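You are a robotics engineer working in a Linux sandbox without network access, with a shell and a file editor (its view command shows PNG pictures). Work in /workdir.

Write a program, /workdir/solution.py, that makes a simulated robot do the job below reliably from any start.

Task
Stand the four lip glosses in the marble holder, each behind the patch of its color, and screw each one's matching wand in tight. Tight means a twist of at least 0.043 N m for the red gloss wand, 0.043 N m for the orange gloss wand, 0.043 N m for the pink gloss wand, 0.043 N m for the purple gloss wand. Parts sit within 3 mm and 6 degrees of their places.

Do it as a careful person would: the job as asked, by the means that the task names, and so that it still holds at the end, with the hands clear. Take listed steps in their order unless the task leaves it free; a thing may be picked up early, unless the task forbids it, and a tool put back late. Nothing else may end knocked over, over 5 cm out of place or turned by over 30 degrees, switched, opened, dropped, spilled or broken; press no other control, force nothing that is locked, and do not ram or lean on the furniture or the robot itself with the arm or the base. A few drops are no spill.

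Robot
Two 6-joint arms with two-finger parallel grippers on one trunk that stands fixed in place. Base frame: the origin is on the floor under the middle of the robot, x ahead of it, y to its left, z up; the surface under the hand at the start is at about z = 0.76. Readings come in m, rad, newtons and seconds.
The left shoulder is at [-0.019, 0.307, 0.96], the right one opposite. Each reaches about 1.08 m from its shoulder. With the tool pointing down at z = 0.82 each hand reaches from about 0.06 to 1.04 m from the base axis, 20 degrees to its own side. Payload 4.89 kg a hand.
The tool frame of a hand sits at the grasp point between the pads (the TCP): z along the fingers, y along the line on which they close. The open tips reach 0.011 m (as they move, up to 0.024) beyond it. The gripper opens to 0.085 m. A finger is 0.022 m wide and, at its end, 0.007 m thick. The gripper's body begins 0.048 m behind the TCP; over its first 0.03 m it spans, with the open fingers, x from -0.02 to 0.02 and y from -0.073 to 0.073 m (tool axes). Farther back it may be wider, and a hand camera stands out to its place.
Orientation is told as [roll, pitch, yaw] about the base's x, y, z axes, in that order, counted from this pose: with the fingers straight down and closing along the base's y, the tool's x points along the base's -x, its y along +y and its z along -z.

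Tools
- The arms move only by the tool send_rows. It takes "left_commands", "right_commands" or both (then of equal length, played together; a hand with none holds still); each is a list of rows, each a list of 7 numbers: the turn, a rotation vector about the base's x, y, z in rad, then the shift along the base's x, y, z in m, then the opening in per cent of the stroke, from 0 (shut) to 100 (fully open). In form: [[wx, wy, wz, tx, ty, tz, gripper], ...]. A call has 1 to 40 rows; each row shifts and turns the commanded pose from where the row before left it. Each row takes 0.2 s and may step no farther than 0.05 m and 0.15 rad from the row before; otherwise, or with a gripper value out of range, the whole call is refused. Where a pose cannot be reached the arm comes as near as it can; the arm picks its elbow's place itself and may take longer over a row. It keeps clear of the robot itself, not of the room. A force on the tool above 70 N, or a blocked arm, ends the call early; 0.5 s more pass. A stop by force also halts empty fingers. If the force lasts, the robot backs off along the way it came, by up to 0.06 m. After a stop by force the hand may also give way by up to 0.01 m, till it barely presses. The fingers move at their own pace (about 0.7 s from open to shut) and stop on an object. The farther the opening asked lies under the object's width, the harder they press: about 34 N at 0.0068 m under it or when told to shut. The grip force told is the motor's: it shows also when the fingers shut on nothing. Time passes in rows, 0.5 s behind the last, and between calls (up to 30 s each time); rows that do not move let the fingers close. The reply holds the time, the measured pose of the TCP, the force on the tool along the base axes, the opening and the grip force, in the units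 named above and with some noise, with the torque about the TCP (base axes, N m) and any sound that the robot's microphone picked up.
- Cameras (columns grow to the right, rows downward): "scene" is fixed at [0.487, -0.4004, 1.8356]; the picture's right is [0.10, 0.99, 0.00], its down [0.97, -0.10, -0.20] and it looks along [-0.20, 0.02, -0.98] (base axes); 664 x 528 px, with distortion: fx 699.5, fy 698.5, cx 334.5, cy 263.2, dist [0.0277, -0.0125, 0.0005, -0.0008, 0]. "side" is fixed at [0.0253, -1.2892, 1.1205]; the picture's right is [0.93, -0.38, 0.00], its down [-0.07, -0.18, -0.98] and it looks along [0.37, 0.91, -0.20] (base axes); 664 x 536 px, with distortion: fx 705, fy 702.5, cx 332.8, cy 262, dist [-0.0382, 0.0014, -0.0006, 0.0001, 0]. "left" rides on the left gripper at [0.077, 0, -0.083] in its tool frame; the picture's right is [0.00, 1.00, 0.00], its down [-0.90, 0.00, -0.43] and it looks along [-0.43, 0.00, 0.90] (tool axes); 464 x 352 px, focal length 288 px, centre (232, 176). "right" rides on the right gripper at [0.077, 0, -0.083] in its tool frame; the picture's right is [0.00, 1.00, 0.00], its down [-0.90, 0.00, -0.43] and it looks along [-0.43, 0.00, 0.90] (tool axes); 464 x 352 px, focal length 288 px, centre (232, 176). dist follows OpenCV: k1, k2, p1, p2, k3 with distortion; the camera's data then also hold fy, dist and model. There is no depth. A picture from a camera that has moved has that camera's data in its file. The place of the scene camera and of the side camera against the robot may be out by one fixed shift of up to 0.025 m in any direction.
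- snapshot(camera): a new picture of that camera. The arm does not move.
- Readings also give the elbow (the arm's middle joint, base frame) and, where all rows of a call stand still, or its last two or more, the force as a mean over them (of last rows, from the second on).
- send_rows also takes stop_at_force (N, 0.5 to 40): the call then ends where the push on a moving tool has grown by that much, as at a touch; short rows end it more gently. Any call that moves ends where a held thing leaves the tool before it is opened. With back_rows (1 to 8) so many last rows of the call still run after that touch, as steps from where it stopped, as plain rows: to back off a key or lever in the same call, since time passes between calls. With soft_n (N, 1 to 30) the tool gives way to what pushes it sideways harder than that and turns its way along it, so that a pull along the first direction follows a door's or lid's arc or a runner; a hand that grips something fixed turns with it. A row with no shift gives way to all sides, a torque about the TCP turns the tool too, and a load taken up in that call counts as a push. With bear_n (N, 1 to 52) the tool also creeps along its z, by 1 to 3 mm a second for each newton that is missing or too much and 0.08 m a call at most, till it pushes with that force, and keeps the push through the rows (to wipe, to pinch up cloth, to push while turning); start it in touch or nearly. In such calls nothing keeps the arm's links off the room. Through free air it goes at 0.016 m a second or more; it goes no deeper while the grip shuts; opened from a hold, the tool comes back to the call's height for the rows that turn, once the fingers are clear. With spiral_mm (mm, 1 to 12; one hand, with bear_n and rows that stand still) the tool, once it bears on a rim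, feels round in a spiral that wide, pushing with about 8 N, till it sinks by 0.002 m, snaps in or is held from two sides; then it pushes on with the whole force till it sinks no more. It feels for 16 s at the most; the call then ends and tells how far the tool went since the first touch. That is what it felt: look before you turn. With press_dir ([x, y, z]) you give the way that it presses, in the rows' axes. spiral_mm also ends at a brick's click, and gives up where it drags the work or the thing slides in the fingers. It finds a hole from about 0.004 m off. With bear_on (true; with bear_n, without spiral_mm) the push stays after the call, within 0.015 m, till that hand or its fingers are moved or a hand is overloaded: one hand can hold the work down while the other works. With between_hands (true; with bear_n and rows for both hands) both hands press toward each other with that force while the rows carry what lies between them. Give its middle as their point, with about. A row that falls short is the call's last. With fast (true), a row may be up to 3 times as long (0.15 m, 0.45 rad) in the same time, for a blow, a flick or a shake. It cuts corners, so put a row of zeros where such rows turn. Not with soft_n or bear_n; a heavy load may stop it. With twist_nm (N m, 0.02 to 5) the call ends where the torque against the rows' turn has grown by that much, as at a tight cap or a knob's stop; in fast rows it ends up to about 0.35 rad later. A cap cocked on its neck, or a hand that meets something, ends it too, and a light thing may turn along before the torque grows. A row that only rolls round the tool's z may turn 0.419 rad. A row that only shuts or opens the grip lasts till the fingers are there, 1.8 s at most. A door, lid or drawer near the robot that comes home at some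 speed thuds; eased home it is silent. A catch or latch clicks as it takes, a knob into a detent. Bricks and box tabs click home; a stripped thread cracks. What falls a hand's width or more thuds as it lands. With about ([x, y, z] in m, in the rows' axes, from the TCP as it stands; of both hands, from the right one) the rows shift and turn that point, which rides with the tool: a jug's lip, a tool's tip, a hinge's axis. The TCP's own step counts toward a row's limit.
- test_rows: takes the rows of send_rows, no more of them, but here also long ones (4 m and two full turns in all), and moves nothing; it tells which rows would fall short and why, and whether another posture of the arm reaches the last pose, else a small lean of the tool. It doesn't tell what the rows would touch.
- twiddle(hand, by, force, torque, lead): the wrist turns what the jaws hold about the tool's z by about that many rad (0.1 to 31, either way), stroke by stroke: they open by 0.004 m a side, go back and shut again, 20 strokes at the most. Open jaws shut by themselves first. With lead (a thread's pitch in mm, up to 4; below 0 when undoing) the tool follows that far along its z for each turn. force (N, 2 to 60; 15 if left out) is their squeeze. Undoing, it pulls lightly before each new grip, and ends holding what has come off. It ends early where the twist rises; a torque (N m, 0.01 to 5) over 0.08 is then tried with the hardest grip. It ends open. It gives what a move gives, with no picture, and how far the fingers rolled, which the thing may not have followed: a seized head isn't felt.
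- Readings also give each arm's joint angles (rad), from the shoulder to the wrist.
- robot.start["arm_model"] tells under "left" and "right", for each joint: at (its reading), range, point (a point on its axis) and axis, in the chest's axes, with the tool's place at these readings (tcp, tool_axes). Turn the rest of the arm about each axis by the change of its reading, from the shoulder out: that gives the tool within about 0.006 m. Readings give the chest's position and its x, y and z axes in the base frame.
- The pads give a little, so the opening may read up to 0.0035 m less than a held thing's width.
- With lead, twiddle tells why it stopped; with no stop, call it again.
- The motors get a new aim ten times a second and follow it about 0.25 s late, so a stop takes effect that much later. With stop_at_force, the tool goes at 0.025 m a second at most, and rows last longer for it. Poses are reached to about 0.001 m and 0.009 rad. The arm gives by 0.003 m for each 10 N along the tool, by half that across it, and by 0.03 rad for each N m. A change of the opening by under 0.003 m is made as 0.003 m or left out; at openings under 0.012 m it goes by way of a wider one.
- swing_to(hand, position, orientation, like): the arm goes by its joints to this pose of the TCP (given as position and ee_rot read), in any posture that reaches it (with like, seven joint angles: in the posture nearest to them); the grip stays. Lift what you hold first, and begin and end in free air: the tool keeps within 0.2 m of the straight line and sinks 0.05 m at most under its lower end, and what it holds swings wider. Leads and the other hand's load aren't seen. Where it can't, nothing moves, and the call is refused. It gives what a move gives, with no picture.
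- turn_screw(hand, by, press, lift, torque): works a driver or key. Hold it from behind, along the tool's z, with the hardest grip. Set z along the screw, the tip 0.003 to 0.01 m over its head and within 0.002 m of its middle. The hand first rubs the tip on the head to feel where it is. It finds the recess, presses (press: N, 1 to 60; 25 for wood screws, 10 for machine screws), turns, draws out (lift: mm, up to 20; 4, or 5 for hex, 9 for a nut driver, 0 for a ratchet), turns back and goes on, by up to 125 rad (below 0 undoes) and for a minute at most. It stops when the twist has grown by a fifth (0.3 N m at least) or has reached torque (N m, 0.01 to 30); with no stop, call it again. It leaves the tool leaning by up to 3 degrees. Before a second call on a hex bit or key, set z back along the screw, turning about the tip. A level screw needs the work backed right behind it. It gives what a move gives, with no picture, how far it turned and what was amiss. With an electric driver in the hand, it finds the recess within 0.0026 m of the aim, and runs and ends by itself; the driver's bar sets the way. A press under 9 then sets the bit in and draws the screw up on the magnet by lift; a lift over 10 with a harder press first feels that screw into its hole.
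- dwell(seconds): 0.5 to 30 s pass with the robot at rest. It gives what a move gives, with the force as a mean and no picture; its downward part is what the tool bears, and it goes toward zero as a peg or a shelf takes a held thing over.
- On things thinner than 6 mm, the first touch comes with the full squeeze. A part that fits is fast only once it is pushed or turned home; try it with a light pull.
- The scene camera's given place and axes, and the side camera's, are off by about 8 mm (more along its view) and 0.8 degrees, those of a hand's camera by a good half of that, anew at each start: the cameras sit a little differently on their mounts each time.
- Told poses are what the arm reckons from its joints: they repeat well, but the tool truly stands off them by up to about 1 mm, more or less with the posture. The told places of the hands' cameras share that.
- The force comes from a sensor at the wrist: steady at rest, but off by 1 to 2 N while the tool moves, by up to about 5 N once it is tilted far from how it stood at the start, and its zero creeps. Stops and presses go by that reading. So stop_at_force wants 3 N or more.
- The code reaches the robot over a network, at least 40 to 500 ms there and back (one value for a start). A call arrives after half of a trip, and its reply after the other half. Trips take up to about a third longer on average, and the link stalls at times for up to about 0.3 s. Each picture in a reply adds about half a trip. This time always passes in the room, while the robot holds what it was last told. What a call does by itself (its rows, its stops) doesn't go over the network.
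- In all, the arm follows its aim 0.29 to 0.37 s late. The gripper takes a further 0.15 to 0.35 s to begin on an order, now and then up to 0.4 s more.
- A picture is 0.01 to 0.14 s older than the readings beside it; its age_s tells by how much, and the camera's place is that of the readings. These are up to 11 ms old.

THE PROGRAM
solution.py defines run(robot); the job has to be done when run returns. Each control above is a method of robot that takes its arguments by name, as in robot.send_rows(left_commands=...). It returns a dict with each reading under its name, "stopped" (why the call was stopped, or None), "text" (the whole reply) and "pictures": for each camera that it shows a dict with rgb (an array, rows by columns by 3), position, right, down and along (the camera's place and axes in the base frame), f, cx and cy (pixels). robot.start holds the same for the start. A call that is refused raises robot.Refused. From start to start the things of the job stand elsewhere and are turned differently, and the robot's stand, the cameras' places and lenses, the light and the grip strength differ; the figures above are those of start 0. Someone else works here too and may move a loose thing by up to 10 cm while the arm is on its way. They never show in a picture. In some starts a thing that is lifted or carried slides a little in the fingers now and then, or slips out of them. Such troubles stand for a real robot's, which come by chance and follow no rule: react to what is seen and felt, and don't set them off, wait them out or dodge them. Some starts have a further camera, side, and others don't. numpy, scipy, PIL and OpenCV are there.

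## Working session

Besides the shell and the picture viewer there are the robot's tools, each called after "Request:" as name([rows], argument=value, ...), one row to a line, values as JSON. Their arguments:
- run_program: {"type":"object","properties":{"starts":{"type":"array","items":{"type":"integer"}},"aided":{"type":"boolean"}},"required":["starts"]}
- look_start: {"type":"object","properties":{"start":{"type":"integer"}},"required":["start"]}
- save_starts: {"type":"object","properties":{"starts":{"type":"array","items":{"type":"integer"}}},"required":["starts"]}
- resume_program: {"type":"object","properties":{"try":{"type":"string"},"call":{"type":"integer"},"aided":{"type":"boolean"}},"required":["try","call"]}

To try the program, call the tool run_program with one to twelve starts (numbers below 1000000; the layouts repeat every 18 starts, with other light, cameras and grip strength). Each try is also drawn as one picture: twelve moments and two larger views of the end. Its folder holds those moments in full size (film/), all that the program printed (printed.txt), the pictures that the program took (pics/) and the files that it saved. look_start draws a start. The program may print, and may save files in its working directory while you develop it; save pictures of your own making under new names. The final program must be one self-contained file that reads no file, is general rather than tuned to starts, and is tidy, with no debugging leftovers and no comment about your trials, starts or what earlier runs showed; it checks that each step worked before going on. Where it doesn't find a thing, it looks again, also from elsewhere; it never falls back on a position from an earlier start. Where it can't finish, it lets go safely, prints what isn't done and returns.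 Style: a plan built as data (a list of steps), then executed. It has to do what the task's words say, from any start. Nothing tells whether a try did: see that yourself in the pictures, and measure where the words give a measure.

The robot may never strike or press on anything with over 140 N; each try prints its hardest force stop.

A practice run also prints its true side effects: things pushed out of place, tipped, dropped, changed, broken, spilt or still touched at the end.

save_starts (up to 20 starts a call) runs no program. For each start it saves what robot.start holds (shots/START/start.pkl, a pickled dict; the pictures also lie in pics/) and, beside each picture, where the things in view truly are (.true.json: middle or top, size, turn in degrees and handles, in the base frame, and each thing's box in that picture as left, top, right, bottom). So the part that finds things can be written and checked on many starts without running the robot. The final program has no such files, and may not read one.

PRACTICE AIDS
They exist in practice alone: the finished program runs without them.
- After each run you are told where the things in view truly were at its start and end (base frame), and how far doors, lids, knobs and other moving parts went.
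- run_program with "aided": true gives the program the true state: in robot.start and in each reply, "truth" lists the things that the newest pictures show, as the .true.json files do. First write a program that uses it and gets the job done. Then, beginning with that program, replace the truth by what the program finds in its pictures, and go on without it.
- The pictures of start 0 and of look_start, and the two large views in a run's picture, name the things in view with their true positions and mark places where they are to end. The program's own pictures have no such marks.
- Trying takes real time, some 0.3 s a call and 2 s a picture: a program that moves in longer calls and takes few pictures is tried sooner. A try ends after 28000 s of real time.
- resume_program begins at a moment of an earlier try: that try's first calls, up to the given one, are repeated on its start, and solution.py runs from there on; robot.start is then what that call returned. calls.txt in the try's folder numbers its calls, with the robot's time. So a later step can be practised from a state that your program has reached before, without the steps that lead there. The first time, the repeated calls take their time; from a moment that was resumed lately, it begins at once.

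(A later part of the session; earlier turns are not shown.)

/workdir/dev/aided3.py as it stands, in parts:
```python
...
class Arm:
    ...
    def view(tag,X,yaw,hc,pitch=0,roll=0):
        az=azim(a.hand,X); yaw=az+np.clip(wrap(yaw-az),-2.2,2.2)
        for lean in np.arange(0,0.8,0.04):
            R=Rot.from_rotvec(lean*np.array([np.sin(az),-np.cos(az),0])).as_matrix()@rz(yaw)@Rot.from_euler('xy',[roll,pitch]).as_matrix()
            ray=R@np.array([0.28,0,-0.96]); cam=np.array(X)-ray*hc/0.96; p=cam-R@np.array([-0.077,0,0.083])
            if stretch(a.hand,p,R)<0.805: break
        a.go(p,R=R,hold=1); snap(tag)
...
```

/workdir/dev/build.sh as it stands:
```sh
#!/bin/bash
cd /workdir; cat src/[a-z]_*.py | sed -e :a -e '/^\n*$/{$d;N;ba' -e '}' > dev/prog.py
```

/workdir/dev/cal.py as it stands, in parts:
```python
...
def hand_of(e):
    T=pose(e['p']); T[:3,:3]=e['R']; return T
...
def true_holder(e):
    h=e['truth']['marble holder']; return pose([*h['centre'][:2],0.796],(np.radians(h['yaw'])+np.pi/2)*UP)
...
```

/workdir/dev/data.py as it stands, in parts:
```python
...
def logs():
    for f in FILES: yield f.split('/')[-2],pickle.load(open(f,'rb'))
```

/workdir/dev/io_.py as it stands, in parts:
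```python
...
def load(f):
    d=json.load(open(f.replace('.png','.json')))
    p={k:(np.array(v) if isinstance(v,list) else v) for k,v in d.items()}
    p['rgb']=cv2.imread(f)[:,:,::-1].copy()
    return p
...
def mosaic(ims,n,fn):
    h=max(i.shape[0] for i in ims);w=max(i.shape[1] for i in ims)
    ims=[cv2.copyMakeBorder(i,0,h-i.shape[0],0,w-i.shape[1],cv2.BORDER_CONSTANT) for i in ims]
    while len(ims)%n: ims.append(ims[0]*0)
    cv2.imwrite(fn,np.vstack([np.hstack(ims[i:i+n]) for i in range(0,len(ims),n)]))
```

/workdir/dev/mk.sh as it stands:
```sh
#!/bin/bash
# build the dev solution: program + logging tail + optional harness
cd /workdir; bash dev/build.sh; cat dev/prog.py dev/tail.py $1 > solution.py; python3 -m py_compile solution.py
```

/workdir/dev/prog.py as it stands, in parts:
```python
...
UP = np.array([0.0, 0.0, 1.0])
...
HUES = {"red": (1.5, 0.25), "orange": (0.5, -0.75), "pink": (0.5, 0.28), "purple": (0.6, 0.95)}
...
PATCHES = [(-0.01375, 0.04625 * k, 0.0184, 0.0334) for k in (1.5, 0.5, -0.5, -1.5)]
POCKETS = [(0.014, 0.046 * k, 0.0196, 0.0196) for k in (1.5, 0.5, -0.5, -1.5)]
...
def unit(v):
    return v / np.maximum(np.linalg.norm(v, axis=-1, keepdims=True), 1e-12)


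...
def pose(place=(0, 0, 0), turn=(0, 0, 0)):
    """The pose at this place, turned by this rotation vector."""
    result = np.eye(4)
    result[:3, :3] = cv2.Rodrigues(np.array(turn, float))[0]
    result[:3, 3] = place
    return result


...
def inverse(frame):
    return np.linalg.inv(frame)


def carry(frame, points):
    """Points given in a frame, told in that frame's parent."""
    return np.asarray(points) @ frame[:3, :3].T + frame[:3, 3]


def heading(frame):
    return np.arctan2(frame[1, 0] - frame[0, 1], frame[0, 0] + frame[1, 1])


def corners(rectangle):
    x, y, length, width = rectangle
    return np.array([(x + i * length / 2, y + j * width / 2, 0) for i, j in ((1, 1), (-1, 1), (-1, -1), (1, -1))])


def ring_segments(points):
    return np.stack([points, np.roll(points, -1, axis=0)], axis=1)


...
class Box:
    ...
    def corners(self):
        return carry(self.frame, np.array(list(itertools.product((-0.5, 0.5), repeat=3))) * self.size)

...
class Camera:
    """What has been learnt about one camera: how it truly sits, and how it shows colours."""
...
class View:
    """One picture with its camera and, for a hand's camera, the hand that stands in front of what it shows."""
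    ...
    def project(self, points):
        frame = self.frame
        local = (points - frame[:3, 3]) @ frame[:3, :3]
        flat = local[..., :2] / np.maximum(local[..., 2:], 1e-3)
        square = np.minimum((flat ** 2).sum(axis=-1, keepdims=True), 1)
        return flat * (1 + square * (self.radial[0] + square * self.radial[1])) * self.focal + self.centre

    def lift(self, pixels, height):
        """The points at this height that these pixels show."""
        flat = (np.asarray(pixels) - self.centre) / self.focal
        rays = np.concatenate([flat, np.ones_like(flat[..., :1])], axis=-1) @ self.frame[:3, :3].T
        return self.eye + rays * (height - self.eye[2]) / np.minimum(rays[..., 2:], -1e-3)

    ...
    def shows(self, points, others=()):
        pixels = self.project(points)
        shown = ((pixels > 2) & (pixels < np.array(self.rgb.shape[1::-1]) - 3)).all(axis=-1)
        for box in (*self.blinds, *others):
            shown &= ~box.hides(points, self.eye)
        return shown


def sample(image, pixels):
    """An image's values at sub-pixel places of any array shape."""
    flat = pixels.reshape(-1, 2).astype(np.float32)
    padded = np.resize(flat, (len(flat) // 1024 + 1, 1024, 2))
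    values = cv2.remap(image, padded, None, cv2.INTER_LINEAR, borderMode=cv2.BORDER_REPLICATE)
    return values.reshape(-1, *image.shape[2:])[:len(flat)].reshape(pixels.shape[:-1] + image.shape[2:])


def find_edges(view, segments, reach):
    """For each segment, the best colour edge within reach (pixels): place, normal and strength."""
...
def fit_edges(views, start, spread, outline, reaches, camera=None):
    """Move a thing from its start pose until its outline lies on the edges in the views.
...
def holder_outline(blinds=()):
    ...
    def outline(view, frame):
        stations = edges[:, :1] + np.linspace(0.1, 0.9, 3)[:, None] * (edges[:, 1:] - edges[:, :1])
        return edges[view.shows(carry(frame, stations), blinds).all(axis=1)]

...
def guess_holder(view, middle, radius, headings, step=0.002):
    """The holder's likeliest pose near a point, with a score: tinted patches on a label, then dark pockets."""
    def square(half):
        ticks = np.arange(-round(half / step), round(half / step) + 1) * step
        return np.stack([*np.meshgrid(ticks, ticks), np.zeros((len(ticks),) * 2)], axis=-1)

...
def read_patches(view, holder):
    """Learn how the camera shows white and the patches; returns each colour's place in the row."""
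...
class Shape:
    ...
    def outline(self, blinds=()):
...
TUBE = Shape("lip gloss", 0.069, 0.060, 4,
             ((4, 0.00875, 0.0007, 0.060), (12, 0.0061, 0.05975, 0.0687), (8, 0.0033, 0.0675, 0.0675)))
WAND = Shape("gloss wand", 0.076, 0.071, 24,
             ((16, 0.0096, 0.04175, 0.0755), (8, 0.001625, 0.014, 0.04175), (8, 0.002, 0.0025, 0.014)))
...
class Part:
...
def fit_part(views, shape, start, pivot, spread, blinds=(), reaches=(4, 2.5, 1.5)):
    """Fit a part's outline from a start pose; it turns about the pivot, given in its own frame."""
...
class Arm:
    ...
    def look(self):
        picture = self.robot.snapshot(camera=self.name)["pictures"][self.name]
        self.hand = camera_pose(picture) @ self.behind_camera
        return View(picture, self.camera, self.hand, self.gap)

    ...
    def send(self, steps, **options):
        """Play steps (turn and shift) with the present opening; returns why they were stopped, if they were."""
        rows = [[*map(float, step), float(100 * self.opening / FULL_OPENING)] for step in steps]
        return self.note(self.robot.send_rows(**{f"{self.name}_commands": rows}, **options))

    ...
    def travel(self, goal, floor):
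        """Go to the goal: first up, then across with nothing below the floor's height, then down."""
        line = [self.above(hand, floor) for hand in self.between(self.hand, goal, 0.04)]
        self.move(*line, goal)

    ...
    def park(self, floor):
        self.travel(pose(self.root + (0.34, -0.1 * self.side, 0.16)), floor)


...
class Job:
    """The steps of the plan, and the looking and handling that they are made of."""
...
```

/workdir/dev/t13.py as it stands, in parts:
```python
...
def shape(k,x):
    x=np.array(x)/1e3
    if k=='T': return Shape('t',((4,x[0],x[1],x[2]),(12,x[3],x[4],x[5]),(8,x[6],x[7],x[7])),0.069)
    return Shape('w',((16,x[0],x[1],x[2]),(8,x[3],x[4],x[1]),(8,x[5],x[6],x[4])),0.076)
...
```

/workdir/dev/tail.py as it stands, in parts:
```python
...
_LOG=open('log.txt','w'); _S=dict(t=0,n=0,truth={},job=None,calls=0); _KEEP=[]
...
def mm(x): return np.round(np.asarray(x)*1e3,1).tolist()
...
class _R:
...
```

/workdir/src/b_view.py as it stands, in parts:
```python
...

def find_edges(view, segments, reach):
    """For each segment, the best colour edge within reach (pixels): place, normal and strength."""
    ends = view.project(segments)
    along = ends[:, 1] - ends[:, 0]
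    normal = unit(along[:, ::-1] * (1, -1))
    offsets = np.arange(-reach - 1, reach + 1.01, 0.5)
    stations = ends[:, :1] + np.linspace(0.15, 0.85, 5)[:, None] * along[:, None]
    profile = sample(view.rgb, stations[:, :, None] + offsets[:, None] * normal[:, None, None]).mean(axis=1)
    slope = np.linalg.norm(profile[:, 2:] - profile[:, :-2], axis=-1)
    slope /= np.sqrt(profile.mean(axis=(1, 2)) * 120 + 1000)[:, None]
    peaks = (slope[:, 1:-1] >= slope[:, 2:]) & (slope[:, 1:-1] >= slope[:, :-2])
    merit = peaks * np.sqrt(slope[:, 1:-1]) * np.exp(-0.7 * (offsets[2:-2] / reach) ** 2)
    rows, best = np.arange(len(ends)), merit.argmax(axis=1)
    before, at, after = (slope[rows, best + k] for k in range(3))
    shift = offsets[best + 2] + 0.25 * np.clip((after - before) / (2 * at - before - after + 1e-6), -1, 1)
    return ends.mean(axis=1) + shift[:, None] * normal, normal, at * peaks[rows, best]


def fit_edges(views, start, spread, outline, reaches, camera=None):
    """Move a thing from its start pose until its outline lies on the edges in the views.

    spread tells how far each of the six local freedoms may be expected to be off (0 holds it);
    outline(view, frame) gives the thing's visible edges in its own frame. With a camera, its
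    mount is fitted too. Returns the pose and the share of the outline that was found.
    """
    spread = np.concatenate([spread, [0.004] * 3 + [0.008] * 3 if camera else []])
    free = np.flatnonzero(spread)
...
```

```bash
cd /workdir; cat > dev/x1.py <<'E'
def run(robot):
    j=Job(_R(robot)); a=j.arm; j.idle.park(0.9)
    a.travel(pose((0.62,-0.3,0.95)),0.9)
    def show(tag,c):
        print(tag,'cmd',mm(c),'err',mm(a.hand[:3,3]-p0-c),mm(Rotation.from_matrix(a.hand[:3,:3]@R0.T).as_rotvec()),file=_LOG)
    a.send(np.zeros((3,6))); p0=a.hand[:3,3].copy(); R0=a.hand[:3,:3].copy(); c=np.zeros(3); print(p0,Rotation.from_matrix(R0).as_rotvec(),file=_LOG)
    for k in range(3): a.send(np.zeros((2,6))); show('still',c)
    for d in [(0.3,0,0)]*4+[(-0.3,0,0)]*4+[(0,0.3,0)]*4+[(0,-0.3,0)]*4+[(1,0,0),(-1,0,0),(0,1,0),(0,-1,0),(0,0,-5),(0,0,-5),(0,0,-20),(0,0,30)]:
        d=np.array(d)*1e-3; c=c+d; a.send([[0,0,0,*d],[0]*6]); show('move',c)
    a.look(); show('look',c); a.look(); show('look',c); a.send(np.zeros((5,6))); show('still',c)
    _LOG.flush()
E
bash dev/mk.sh dev/x1.py
cat > dev/kv.py <<'E'
from prog import *; from io_ import *
import os
SH={s.name:s for s in (TUBE,WAND)}
def kept(run): return {k['n']:k for k in pickle.load(open(f'/workdir/runs/{run}/keep.pkl','rb'))}
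def picfile(run,n):
    fs=sorted(glob.glob(f'/workdir/runs/{run}/pics/*.png')); fs=[f for f in fs if not os.path.basename(f).startswith('000_')]
    return fs[n-1]
def kview(run,k): return View(load(picfile(run,k['n'])),Camera(k['mount'].copy(),k['white'],k['patches']),k['hand'],k['gap'])
def overlay(v,parts,S=4,box=None,extra=(),H=None):
    im=cv2.resize(np.clip(v.rgb[:,:,::-1],0,255).astype(np.uint8),None,fx=S,fy=S,interpolation=cv2.INTER_CUBIC)
    segs=[carry(p.frame,p.shape.outline(extra)(v,p.frame)) for p in parts]
    if H is not None: segs.append(carry(H,holder_outline([b for p in parts for b in p.boxes])(v,H)))
    for k,sg in enumerate(segs):
        for a,b in (v.project(sg)+0.5)*S: cv2.line(im,tuple(a.astype(int)),tuple(b.astype(int)),[(0,255,0),(255,255,0),(0,255,255),(255,0,255)][k%4],1)
    if box: im=im[box[1]*S:box[3]*S,box[0]*S:box[2]*S]
    return im
E
ls runs/011_start4/pics | head -8; cd dev; cat > t16.py <<'E'
from kv import *
run='011_start4'; K=kept(run); ims=[];raw=[]
for n in (34,35,36,40):
    k=K[n]; v=kview(run,k); p=Part(TUBE,k['hand']@K[35]['held'][1])
    ims.append(overlay(v,[p],5,(190,140,275,240),H=k['holder'])); raw.append(overlay(v,[],5,(190,140,275,240)))
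mosaic(ims+raw,4,'m0.png')
E
python3 t16.py
```

```text
000_left.json
000_left.png
000_right.json
000_right.png
000_scene.json
000_scene.png
000_side.json
000_side.png
```

Request:
run_program(starts=[4], aided=true)

```text
start 4: the program ran to its end; ended at 44 s after 33 calls; force stops 0; side effects: none; picture: runs/012_start4/film.png
truly, at the start (base frame, m): red lip gloss middle [0.553, -0.305, 0.794], turned 4.0 degrees; orange lip gloss middle [0.38, -0.395, 0.794], turned -122.0 degrees; pink lip gloss middle [0.605, -0.353, 0.794], turned -79.0 degrees; purple lip gloss middle [0.485, -0.35, 0.794], turned -100.0 degrees; red gloss wand middle [0.577, -0.639, 0.808], turned -88.0 degrees; orange gloss wand middle [0.493, -0.642, 0.808], turned -88.0 degrees; pink gloss wand middle [0.619, -0.637, 0.808], turned -88.0 degrees; purple gloss wand middle [0.535, -0.64, 0.808], turned -88.0 degrees; face cloth middle [0.792, -0.052, 0.763], its own corners [[0.649, 0.075, 0.764], [0.663, -0.185, 0.763], [0.926, -0.173, 0.763], [0.911, 0.086, 0.765]], 100% lying open; wand block middle [0.556, -0.639, 0.786], turned -88.0 degrees; marble holder middle [0.54, -0.49, 0.778], turned -90.0 degrees; brush washing bowl middle [0.8, -0.29, 0.786], turned -90.0 degrees
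truly, at the end (base frame, m): red lip gloss middle [0.553, -0.305, 0.794], turned 4.0 degrees; orange lip gloss middle [0.38, -0.395, 0.794], turned -122.0 degrees; pink lip gloss middle [0.605, -0.353, 0.794], turned -79.0 degrees; purple lip gloss middle [0.485, -0.35, 0.794], turned -100.0 degrees; red gloss wand middle [0.577, -0.639, 0.808], turned -88.0 degrees; orange gloss wand middle [0.493, -0.642, 0.808], turned -88.0 degrees; pink gloss wand middle [0.619, -0.637, 0.808], turned -88.0 degrees; purple gloss wand middle [0.535, -0.64, 0.808], turned -88.0 degrees; brush washing bowl middle [0.8, -0.29, 0.786], turned -90.0 degrees; marble holder middle [0.54, -0.49, 0.778], turned -90.0 degrees; bangle middle [0.76, -0.53, 0.765], turned -90.0 degrees; silver hair clip arm middle [0.909, -0.415, 0.84], turned to -0.0 degrees (shut 0.0, open 24.0); hair clip middle [0.909, -0.415, 0.838], turned -96.0 degrees; gold hair clip arm middle [0.93, -0.415, 0.84], turned to -0.0 degrees (shut 0.0, open 24.0); hair clip middle [0.93, -0.415, 0.838], turned -88.0 degrees; face cloth middle [0.792, -0.052, 0.763], its own corners [[0.649, 0.075, 0.764], [0.663, -0.185, 0.763], [0.926, -0.173, 0.763], [0.911, 0.086, 0.765]], 100% lying open
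truly, parts that move: silver hair clip arm turns from 0 (shut) to 24 (open) degrees: -0 at the start, -0 to -0 on the way, -0 at the end; gold hair clip arm turns from 0 (shut) to 24 (open) degrees: -0 at the start, -0 to -0 on the way, -0 at the end
```

```bash
cd /workdir; cat runs/012_start4/log.txt | cut -c1-150
```

```text
[ 0.6198 -0.2997  0.9493] [-2.00000000e-06  1.99999933e-03  1.99999933e-03]
still cmd [0.0, 0.0, 0.0] err [0.0, 0.0, 0.0] [0.0, 0.0, 0.0]
still cmd [0.0, 0.0, 0.0] err [0.0, 0.0, -0.1] [0.0, 0.0, 0.0]
still cmd [0.0, 0.0, 0.0] err [0.0, 0.0, -0.1] [0.0, 0.0, 0.0]
move cmd [0.3, 0.0, 0.0] err [-0.3, 0.0, 0.0] [0.0, 0.0, 0.0]
move cmd [0.6, 0.0, 0.0] err [0.3, 0.4, 0.2] [0.0, 0.0, 0.0]
move cmd [0.9, 0.0, 0.0] err [0.0, 0.3, 0.1] [0.0, 0.0, 0.0]
move cmd [1.2, 0.0, 0.0] err [-0.3, 0.3, 0.1] [0.0, 0.0, 0.0]
move cmd [0.9, 0.0, 0.0] err [0.0, 0.3, 0.1] [0.0, 0.0, 0.0]
move cmd [0.6, 0.0, 0.0] err [0.3, 0.3, 0.1] [0.0, 0.0, 0.0]
move cmd [0.3, 0.0, 0.0] err [0.6, 0.3, 0.1] [0.0, 0.0, 0.0]
move cmd [0.0, 0.0, 0.0] err [-0.0, 0.0, 0.2] [0.0, 0.0, 0.0]
move cmd [0.0, 0.3, 0.0] err [-0.0, -0.2, 0.2] [0.0, 0.0, 0.0]
move cmd [0.0, 0.6, 0.0] err [-0.0, -0.5, 0.1] [0.0, 0.0, 0.0]
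move cmd [0.0, 0.9, 0.0] err [-0.5, -0.2, 0.2] [0.0, 0.0, 0.0]
move cmd [0.0, 1.2, 0.0] err [0.2, 0.0, 0.2] [0.0, 0.0, 0.0]
move cmd [0.0, 0.9, 0.0] err [0.2, 0.2, 0.2] [0.0, 0.0, 0.0]
move cmd [0.0, 0.6, 0.0] err [0.2, 0.5, 0.2] [0.0, 0.0, 0.0]
move cmd [0.0, 0.3, 0.0] err [0.5, 0.0, 0.1] [0.0, 0.0, 0.0]
move cmd [0.0, 0.0, 0.0] err [0.5, 0.3, 0.1] [0.0, 0.0, 0.0]
move cmd [1.0, 0.0, 0.0] err [-0.5, 0.3, 0.1] [0.0, 0.0, 0.0]
move cmd [0.0, 0.0, 0.0] err [0.5, 0.3, 0.1] [0.0, 0.0, 0.0]
move cmd [0.0, 1.0, 0.0] err [0.2, 0.3, 0.3] [0.0, 0.0, 0.0]
move cmd [0.0, 0.0, 0.0] err [0.6, 0.4, 0.1] [0.0, 0.0, 0.0]
move cmd [0.0, 0.0, -5.0] err [0.1, 0.0, -0.0] [0.0, 0.0, 0.0]
move cmd [0.0, 0.0, -10.0] err [0.0, 0.0, 0.3] [0.0, 0.0, 0.0]
move cmd [0.0, 0.0, -30.0] err [0.0, 0.0, 0.1] [0.0, 0.0, 0.0]
move cmd [0.0, 0.0, 0.0] err [-0.2, 0.0, 0.1] [-0.0, 2.0, -0.0]
look cmd [0.0, 0.0, 0.0] err [-0.3, -0.1, 0.2] [-0.5, -0.4, 0.1]
look cmd [0.0, 0.0, 0.0] err [-0.3, -0.1, 0.2] [-0.5, -0.4, 0.1]
still cmd [0.0, 0.0, 0.0] err [-0.2, 0.0, 0.3] [0.0, 0.0, 0.0]
```

View /workdir/dev/m0.png

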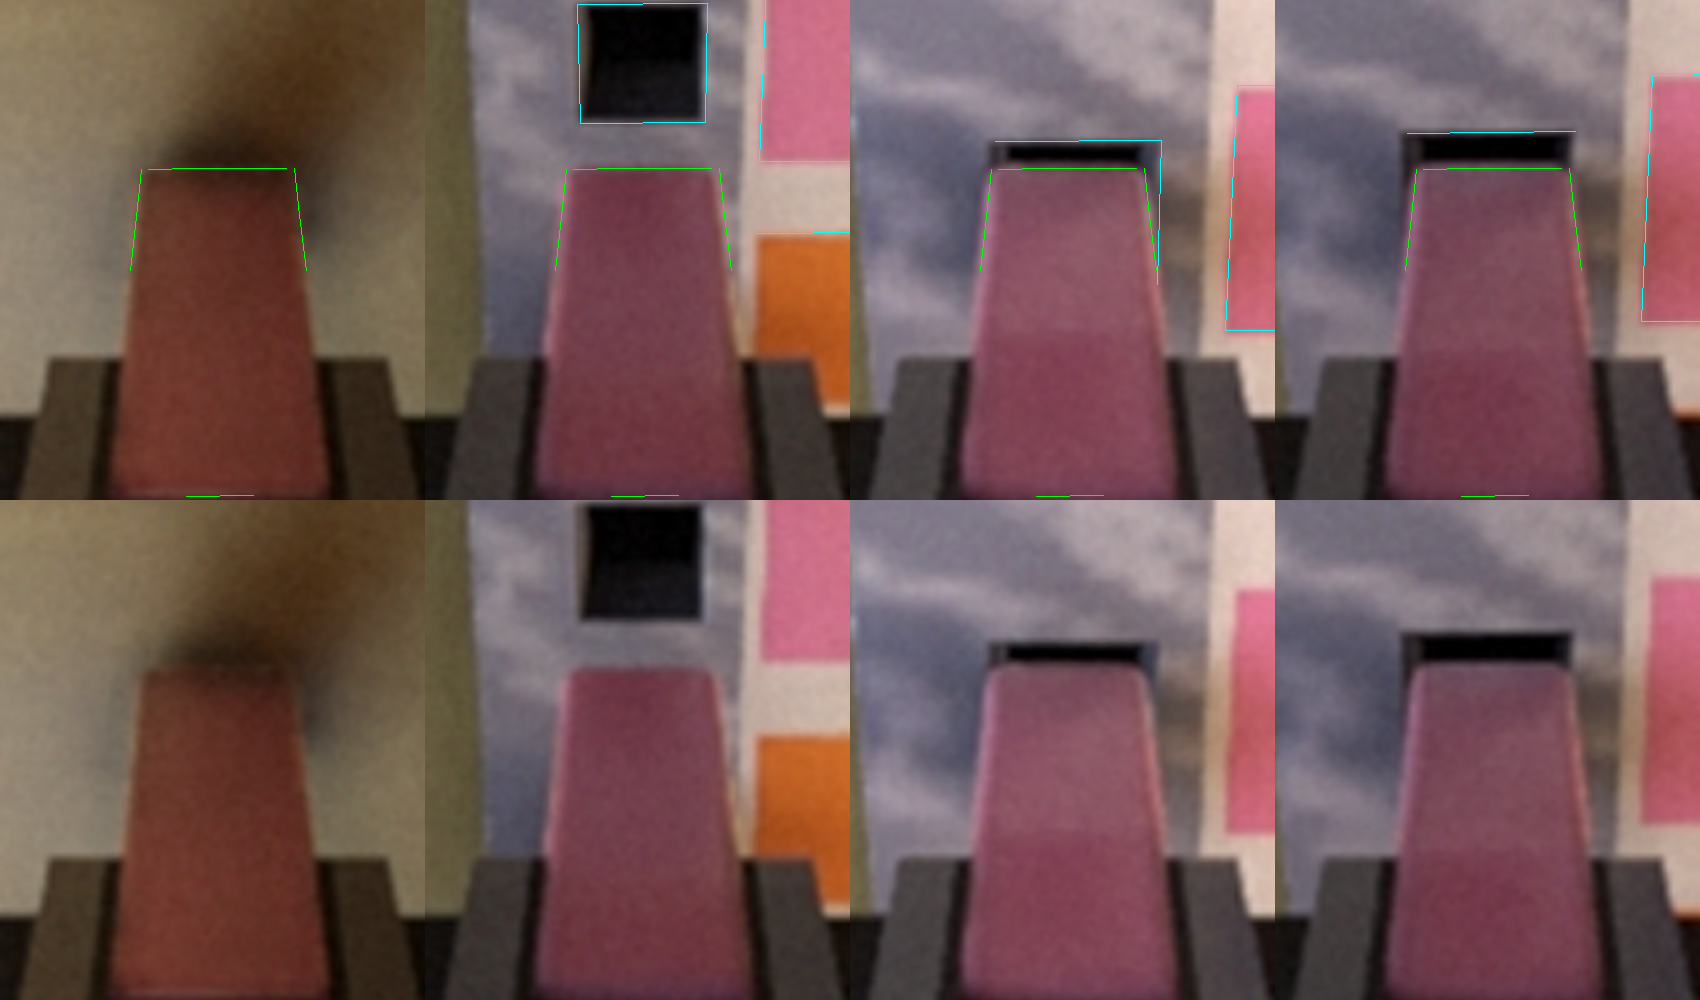

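```bash
cd /workdir/dev; cat > t17.py <<'E'
from t7 import *
import prog
def mk(e,cam): return View(e['pic'],cam,hand_of(e),e['gap'])
def calib(L):
    t={}
    for e in L:
        if e['cam']=='right': t.setdefault(e['tag'],e)
    cam=Camera(); Ht=true_holder(t['cal0'])
    v=mk(t['cal0'],cam); H=guess_holder(v,Ht[:3,3]+(0.01,0.01,0),0.05,heading(Ht)+np.radians(np.arange(-9,10,3)))[1]
    views=[]
    for k in ('cal0','cal3','cal4','cal2','cal1'):
        views.append(mk(t[k],cam)); H[2,3]=0.796
        H,sup=fit_edges(views,H,[0.01,0.01,0.002,0,0,0.05],holder_outline(),(6,4,2,1.5),cam)
    slots=read_patches(views[0],H)
    return cam,H,Ht,sup,views,slots,t
old=prog.find_edges
def make(g):
  def fe(view,segments,reach):
    place,normal,strength=old(view,segments,reach)
    if g==1: return place,normal,strength
    ends=view.project(segments); along=ends[:,1]-ends[:,0]
    offsets=np.arange(-2.5,2.51,0.5)
    st=place[:,None]+np.linspace(-0.35,0.35,5)[:,None]*along[:,None]
    prof=(sample(view.rgb,st[:,:,None]+offsets[:,None]*normal[:,None,None])**g).mean(1)
    slope=np.linalg.norm(prof[:,2:]-prof[:,:-2],axis=-1)
    rows=np.arange(len(ends)); best=slope[:,2:-2].argmax(1)+1
    b,a,c=(slope[rows,best+k] for k in range(3))
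    sh=offsets[best+2]+0.25*np.clip((c-b)/(2*a-b-c+1e-6),-1,1)
    return place+sh[:,None]*normal,normal,strength
  return fe
if __name__=='__main__':
 for g in (1,1.6,2.2):
  prog.find_edges=make(g); D=[];S=[];res=[];Z=[]
  for name,L in logs():
    cam,H,Ht,sup,views,slots,t=calib(L); S.append(sup); Z.append([H[2,3]-0.796,cam.mount[2]])
    E=np.concatenate([ring_segments(corners(r)) for r in PATCHES+POCKETS])
    for v in views:
        pl,n,st=prog.find_edges(v,carry(H,E),2); X=carry(inverse(H),v.lift(pl,H[2,3])); d=X-E.mean(1); nn=unit(np.cross(E[:,1]-E[:,0],UP))
        res.append(np.where(v.shows(carry(H,E.mean(1))),(d*nn).sum(1),np.nan))
    for c in HUES:
        if c+' above' not in t or t[c+' above']['gap']<0.015: continue
        hg=hand_of(t[c+' gripped']); hold=pose((0,0,H[2,3]-0.036-hg[2,3])); r=[]
        for k in (' gripped',' carried',' above'):
            v=mk(t[c+k],cam); p=fit_part([v],TUBE,v.hand@hold,pose(0.06*UP),[0.002,0.001,0,0.002,0.006,0]); f=inverse(v.hand)@p.frame; r.append([f[0,3]*1e3,f[0,2]*1e3,p.support])
        D.append(r)
  D=np.array(D); res=np.array(res)*1e3
  print('g',g,'sup',np.mean(S).round(3),'Z',(np.mean(Z,0)*1e3).round(2),(np.std(Z,0)*1e3).round(2),'held sup',D[:,:,2].mean(0).round(2),'tilt',D[:,:,1].mean(0).round(1))
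  for a,b in((1,0),(2,0),(2,1)): d=D[:,a,0]-D[:,b,0]; print('   ',a,b,d.mean().round(2),d.std().round(2),np.abs(d).max().round(2))
  print('    edge offs patches',np.nanmedian(res,0).reshape(8,4)[:4].mean(1).round(2),'pockets',np.nanmedian(res,0).reshape(8,4)[4:].mean(0).round(2),'std',np.nanstd(res,0).mean().round(3))
E
python3 t17.py
```

```text
g 1 sup 0.911 Z [ 1.14 -2.55] [0.58 6.66] held sup [0.67 0.68 0.64] tilt [2.1 0.3 4.8]
    1 0 -0.01 0.81 2.11
    2 0 -0.31 0.73 2.08
    2 1 -0.29 0.53 1.46
    edge offs patches [-0.06 -0.01  0.01 -0.05] pockets [-0.23 -0.35 -0.15 -0.09] std 0.221
g 1.6 sup 0.939 Z [ 0.99 -2.08] [0.56 6.67] held sup [0.64 0.68 0.65] tilt [1.8 1.3 3.4]
    1 0 0.04 0.84 2.1
    2 0 -0.04 0.75 1.87
    2 1 -0.08 0.55 2.0
    edge offs patches [0.12 0.14 0.05 0.04] pockets [-0.05 -0.13  0.02  0.  ] std 0.19
g 2.2 sup 0.928 Z [ 0.88 -1.78] [0.55 6.68] held sup [0.63 0.65 0.64] tilt [2.1 1.3 2.8]
    1 0 -0.01 0.87 2.65
    2 0 -0.02 0.81 1.79
    2 1 -0.02 0.57 1.84
    edge offs patches [0.22 0.24 0.09 0.15] pockets [0.06 0.   0.14 0.1 ] std 0.186
```

```bash
cd /workdir/dev; cat > t18.py <<'E'
from t17 import *
from kv import overlay
prog.find_edges=make(2.0); ims=[]
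for name,L in logs():
    cam,H,Ht,sup,views,slots,t=calib(L); out=[]
    for c in HUES:
        if c+' above' not in t or t[c+' above']['gap']<0.015: continue
        hg=hand_of(t[c+' gripped']); hold=pose((0,0,H[2,3]-0.036-hg[2,3])); r=[];im=[]
        for k in (' gripped',' carried',' above'):
            v=mk(t[c+k],cam); p=fit_part([v],TUBE,v.hand@hold,pose(0.06*UP),[0.002,0.001,0,0.002,0.006,0]); f=inverse(v.hand)@p.frame; r.append(f[0,3]*1e3)
            im.append(overlay(v,[p],3,(192,150,272,300)))
        out.append(np.round(r,1).tolist())
        if np.ptp(r)>1.3: ims+=im
    print(name,out)
mosaic(ims[:18],9,'m0.png')
E
python3 t18.py
```

```text
007_start4 [[0.3, 2.0, 1.7], [0.4, 1.4, 0.8], [1.5, 1.4, 1.3], [1.1, 1.3, 0.9]]
009_start0 [[0.1, 0.2, 1.8], [-0.2, 1.9, 1.5], [0.2, 0.8, -0.8], [0.8, 1.0, 1.2]]
009_start11 [[-0.5, -0.2, -0.5], [0.6, 0.7, 0.8], [-0.4, 1.0, 1.0], [1.6, 0.4, 0.9]]
009_start2 [[0.0, -1.1, -0.7], [-1.1, -1.6, -1.3], [0.4, -0.1, -0.5]]
009_start3 [[-0.3, -0.8, 0.6], [1.0, -0.2, -0.7], [-0.6, 0.1, -0.7]]
010_start1 [[-0.4, 0.5, 0.3], [0.8, 0.6, 0.7], [-0.2, 0.2, 0.4], [1.7, 0.5, 0.4]]
010_start10 [[0.9, -0.0, -0.0], [-0.5, -0.4, -0.2], [-0.6, -0.2, -0.1], [0.1, 0.1, 0.0]]
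010_start5 [[0.7, 1.2, 0.3], [0.8, 1.0, 1.0], [0.7, 0.7, 0.7], [2.0, 2.5, 1.7]]
010_start6 [[2.0, 1.9, 1.6], [1.5, 2.1, 1.8], [1.5, 1.3, 1.4]]
010_start8 [[-0.0, -0.6, -0.5], [-1.1, -1.4, -2.0], [-0.9, -1.0, -1.0], [-0.2, -2.0, -0.5]]
010_start9 [[-1.6, -1.9, -1.7], [-1.1, -0.8, -1.1]]
```

View /workdir/dev/m0.png

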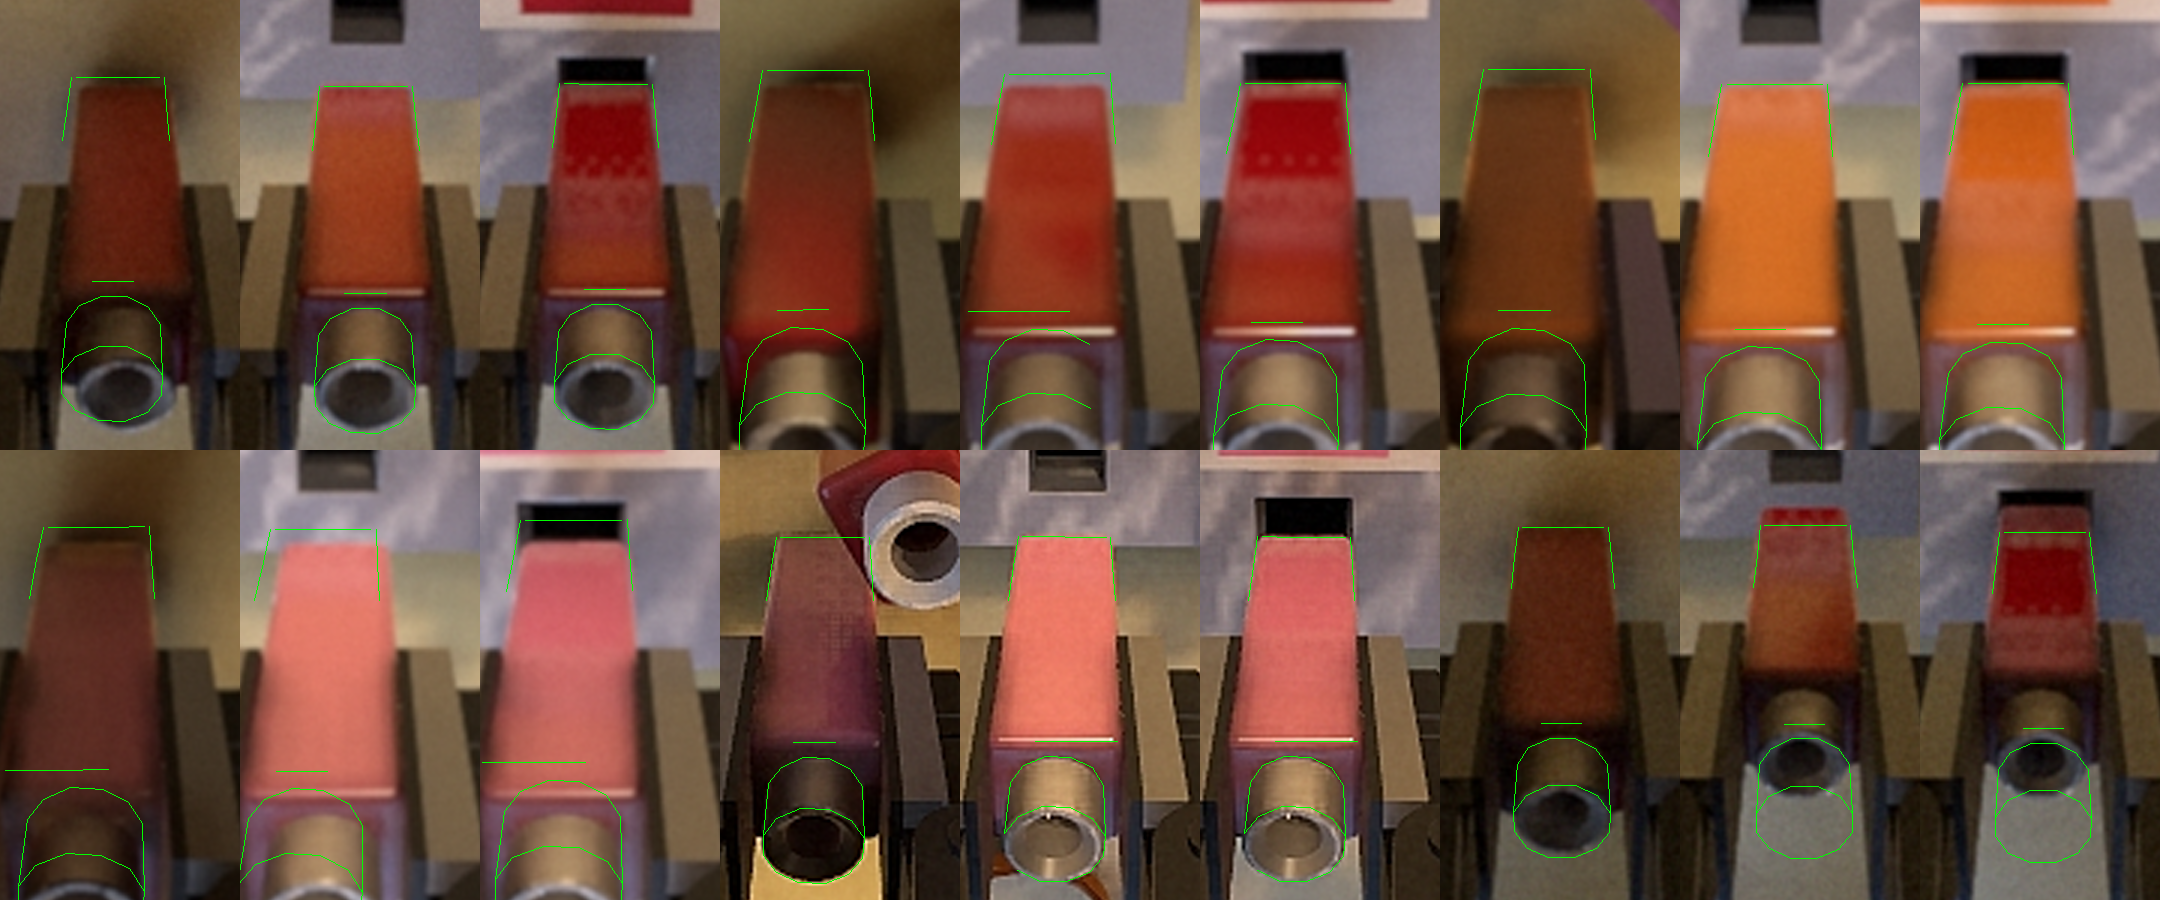

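```bash
cd /workdir; python3 - <<'E'
p='src/b_view.py'; s=open(p).read()
a=s.index('def find_edges'); b=s.index('def fit_edges')
s=s[:a]+'''def find_edges(view, segments, reach):
    """For each segment, the best colour edge within reach (pixels): place, normal and strength."""
    def slopes(profile):
        return np.linalg.norm(profile[:, 2:] - profile[:, :-2], axis=-1)

    ends = view.project(segments)
    along = ends[:, 1] - ends[:, 0]
    normal = unit(along[:, ::-1] * (1, -1))
    offsets = np.arange(-reach - 2, reach + 2.01, 0.5)
    stations = ends[:, :1] + np.linspace(0.15, 0.85, 5)[:, None] * along[:, None]
    profile = sample(view.rgb, stations[:, :, None] + offsets[:, None] * normal[:, None, None]).mean(axis=1)
    slope = slopes(profile[:, 2:-2]) / np.sqrt(profile.mean(axis=(1, 2)) * 120 + 1000)[:, None]
    strength = slope[:, 1:-1] * (slope[:, 1:-1] >= np.maximum(slope[:, 2:], slope[:, :-2]))
    rows = np.arange(len(ends))
    best = (np.sqrt(strength) * np.exp(-0.7 * (offsets[4:-4] / reach) ** 2)).argmax(axis=1)
    # The lens blurs light, not pixel values, so an edge's exact place is taken from their square.
    light = slopes(profile ** 2)[rows[:, None], best[:, None] + np.arange(7)]
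    peak = light[:, 1:-1].argmax(axis=1)
    before, at, after = (light[rows, peak + k] for k in range(3))
    shift = offsets[best + peak + 2] + 0.25 * np.clip((after - before) / (abs(2 * at - before - after) + 1e-6), -1, 1)
    return ends.mean(axis=1) + shift[:, None] * normal, normal, strength[rows, best]


'''+s[b:]
open(p,'w').write(s)
E
bash dev/build.sh; cd dev; cat t13.py; cat > t16.py <<'E'
from kv import *
run='011_start4'; K=kept(run); ims=[];raw=[]
ns=[n for n in K if K[n]['held'] and K[n]['held'][0]=='gloss wand']; print(ns)
for n in (58,59,66,69,74,76,82,84):
    k=K[n]; v=kview(run,k); p=Part(WAND,k['hand']@K[n+1 if K[n+1]['held'] else n]['held'][1])
    ims.append(overlay(v,[p],3,(192,130,272,300))); raw.append(overlay(v,[],3,(192,130,272,300)))
mosaic(ims+raw,8,'m0.png')
E
python3 t16.py
```

```text
from t7 import *
import prog
S={'T':[],'W':[]}
for name,L in logs():
    cam,H,Ht,sup,views,slots=calibrate(L); dz=H[2,3]-0.796
    t={}
    for e in L:
        if e['cam']=='right': t.setdefault(e['tag'],e)
    for c in HUES:
        for sh,g,a,hv,z0 in((TUBE,' gripped',' carried',' hover',0.76),(WAND,' wgripped',' wcarried',' whover',0.77)):
            if c+a not in t or t[c+a]['gap']<0.015 or abs(t[c+a]['R'][2,2])<0.999: continue
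            hg=hand_of(t[c+g]); hold=pose((0.0005,0,z0+dz-hg[2,3])); e=t[c+a]; h=hand_of(e)
            v=View(e['pic'],cam,gripper_boxes(h,e['gap']-0.004)); v.hue=v.tint=v.unclaimed=None
            S['T' if sh is TUBE else 'W'].append((v,h@hold))
            v=mk(t[c+hv],cam); v.hue=v.tint=v.unclaimed=None; S['T' if sh is TUBE else 'W'].append((v,hg@hold))
def shape(k,x):
    x=np.array(x)/1e3
    if k=='T': return Shape('t',((4,x[0],x[1],x[2]),(12,x[3],x[4],x[5]),(8,x[6],x[7],x[7])),0.069)
    return Shape('w',((16,x[0],x[1],x[2]),(8,x[3],x[4],x[1]),(8,x[5],x[6],x[4])),0.076)
def score(k,x,part=0):
    sh=shape(k,x); return np.mean([fit_part([v],sh,f,pose(0.06*UP),[0.002,0.001,0,0,0,0]).support for v,f in S[k][part::3]+S[k][part+1::6]])
for k,x in (('T',[8.5,0.7,60,6.1,60,68.7,3.3,67]),('W',[9.6,42,75.5,1.5,14,2,2])):
    best=score(k,x); print(k,best)
    for step in (0.5,0.25):
        for i in range(len(x)):
            for sg in (1,-1):
                moved=False
                for _ in range(4):
                    y=list(x); y[i]+=sg*step*(0.5 if (k=='T' and i in(0,3,6)) or (k=='W' and i in(0,3,5)) else 1); s=score(k,y)
                    if s>best+0.0005: best,x,moved=s,y,True
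                    else: break
                if moved: break
        print(k,round(best,3),x)
[57, 58, 59, 60, 61, 65, 66, 67, 68, 69, 73, 74, 75, 76, 77, 81, 82, 83, 84]
```

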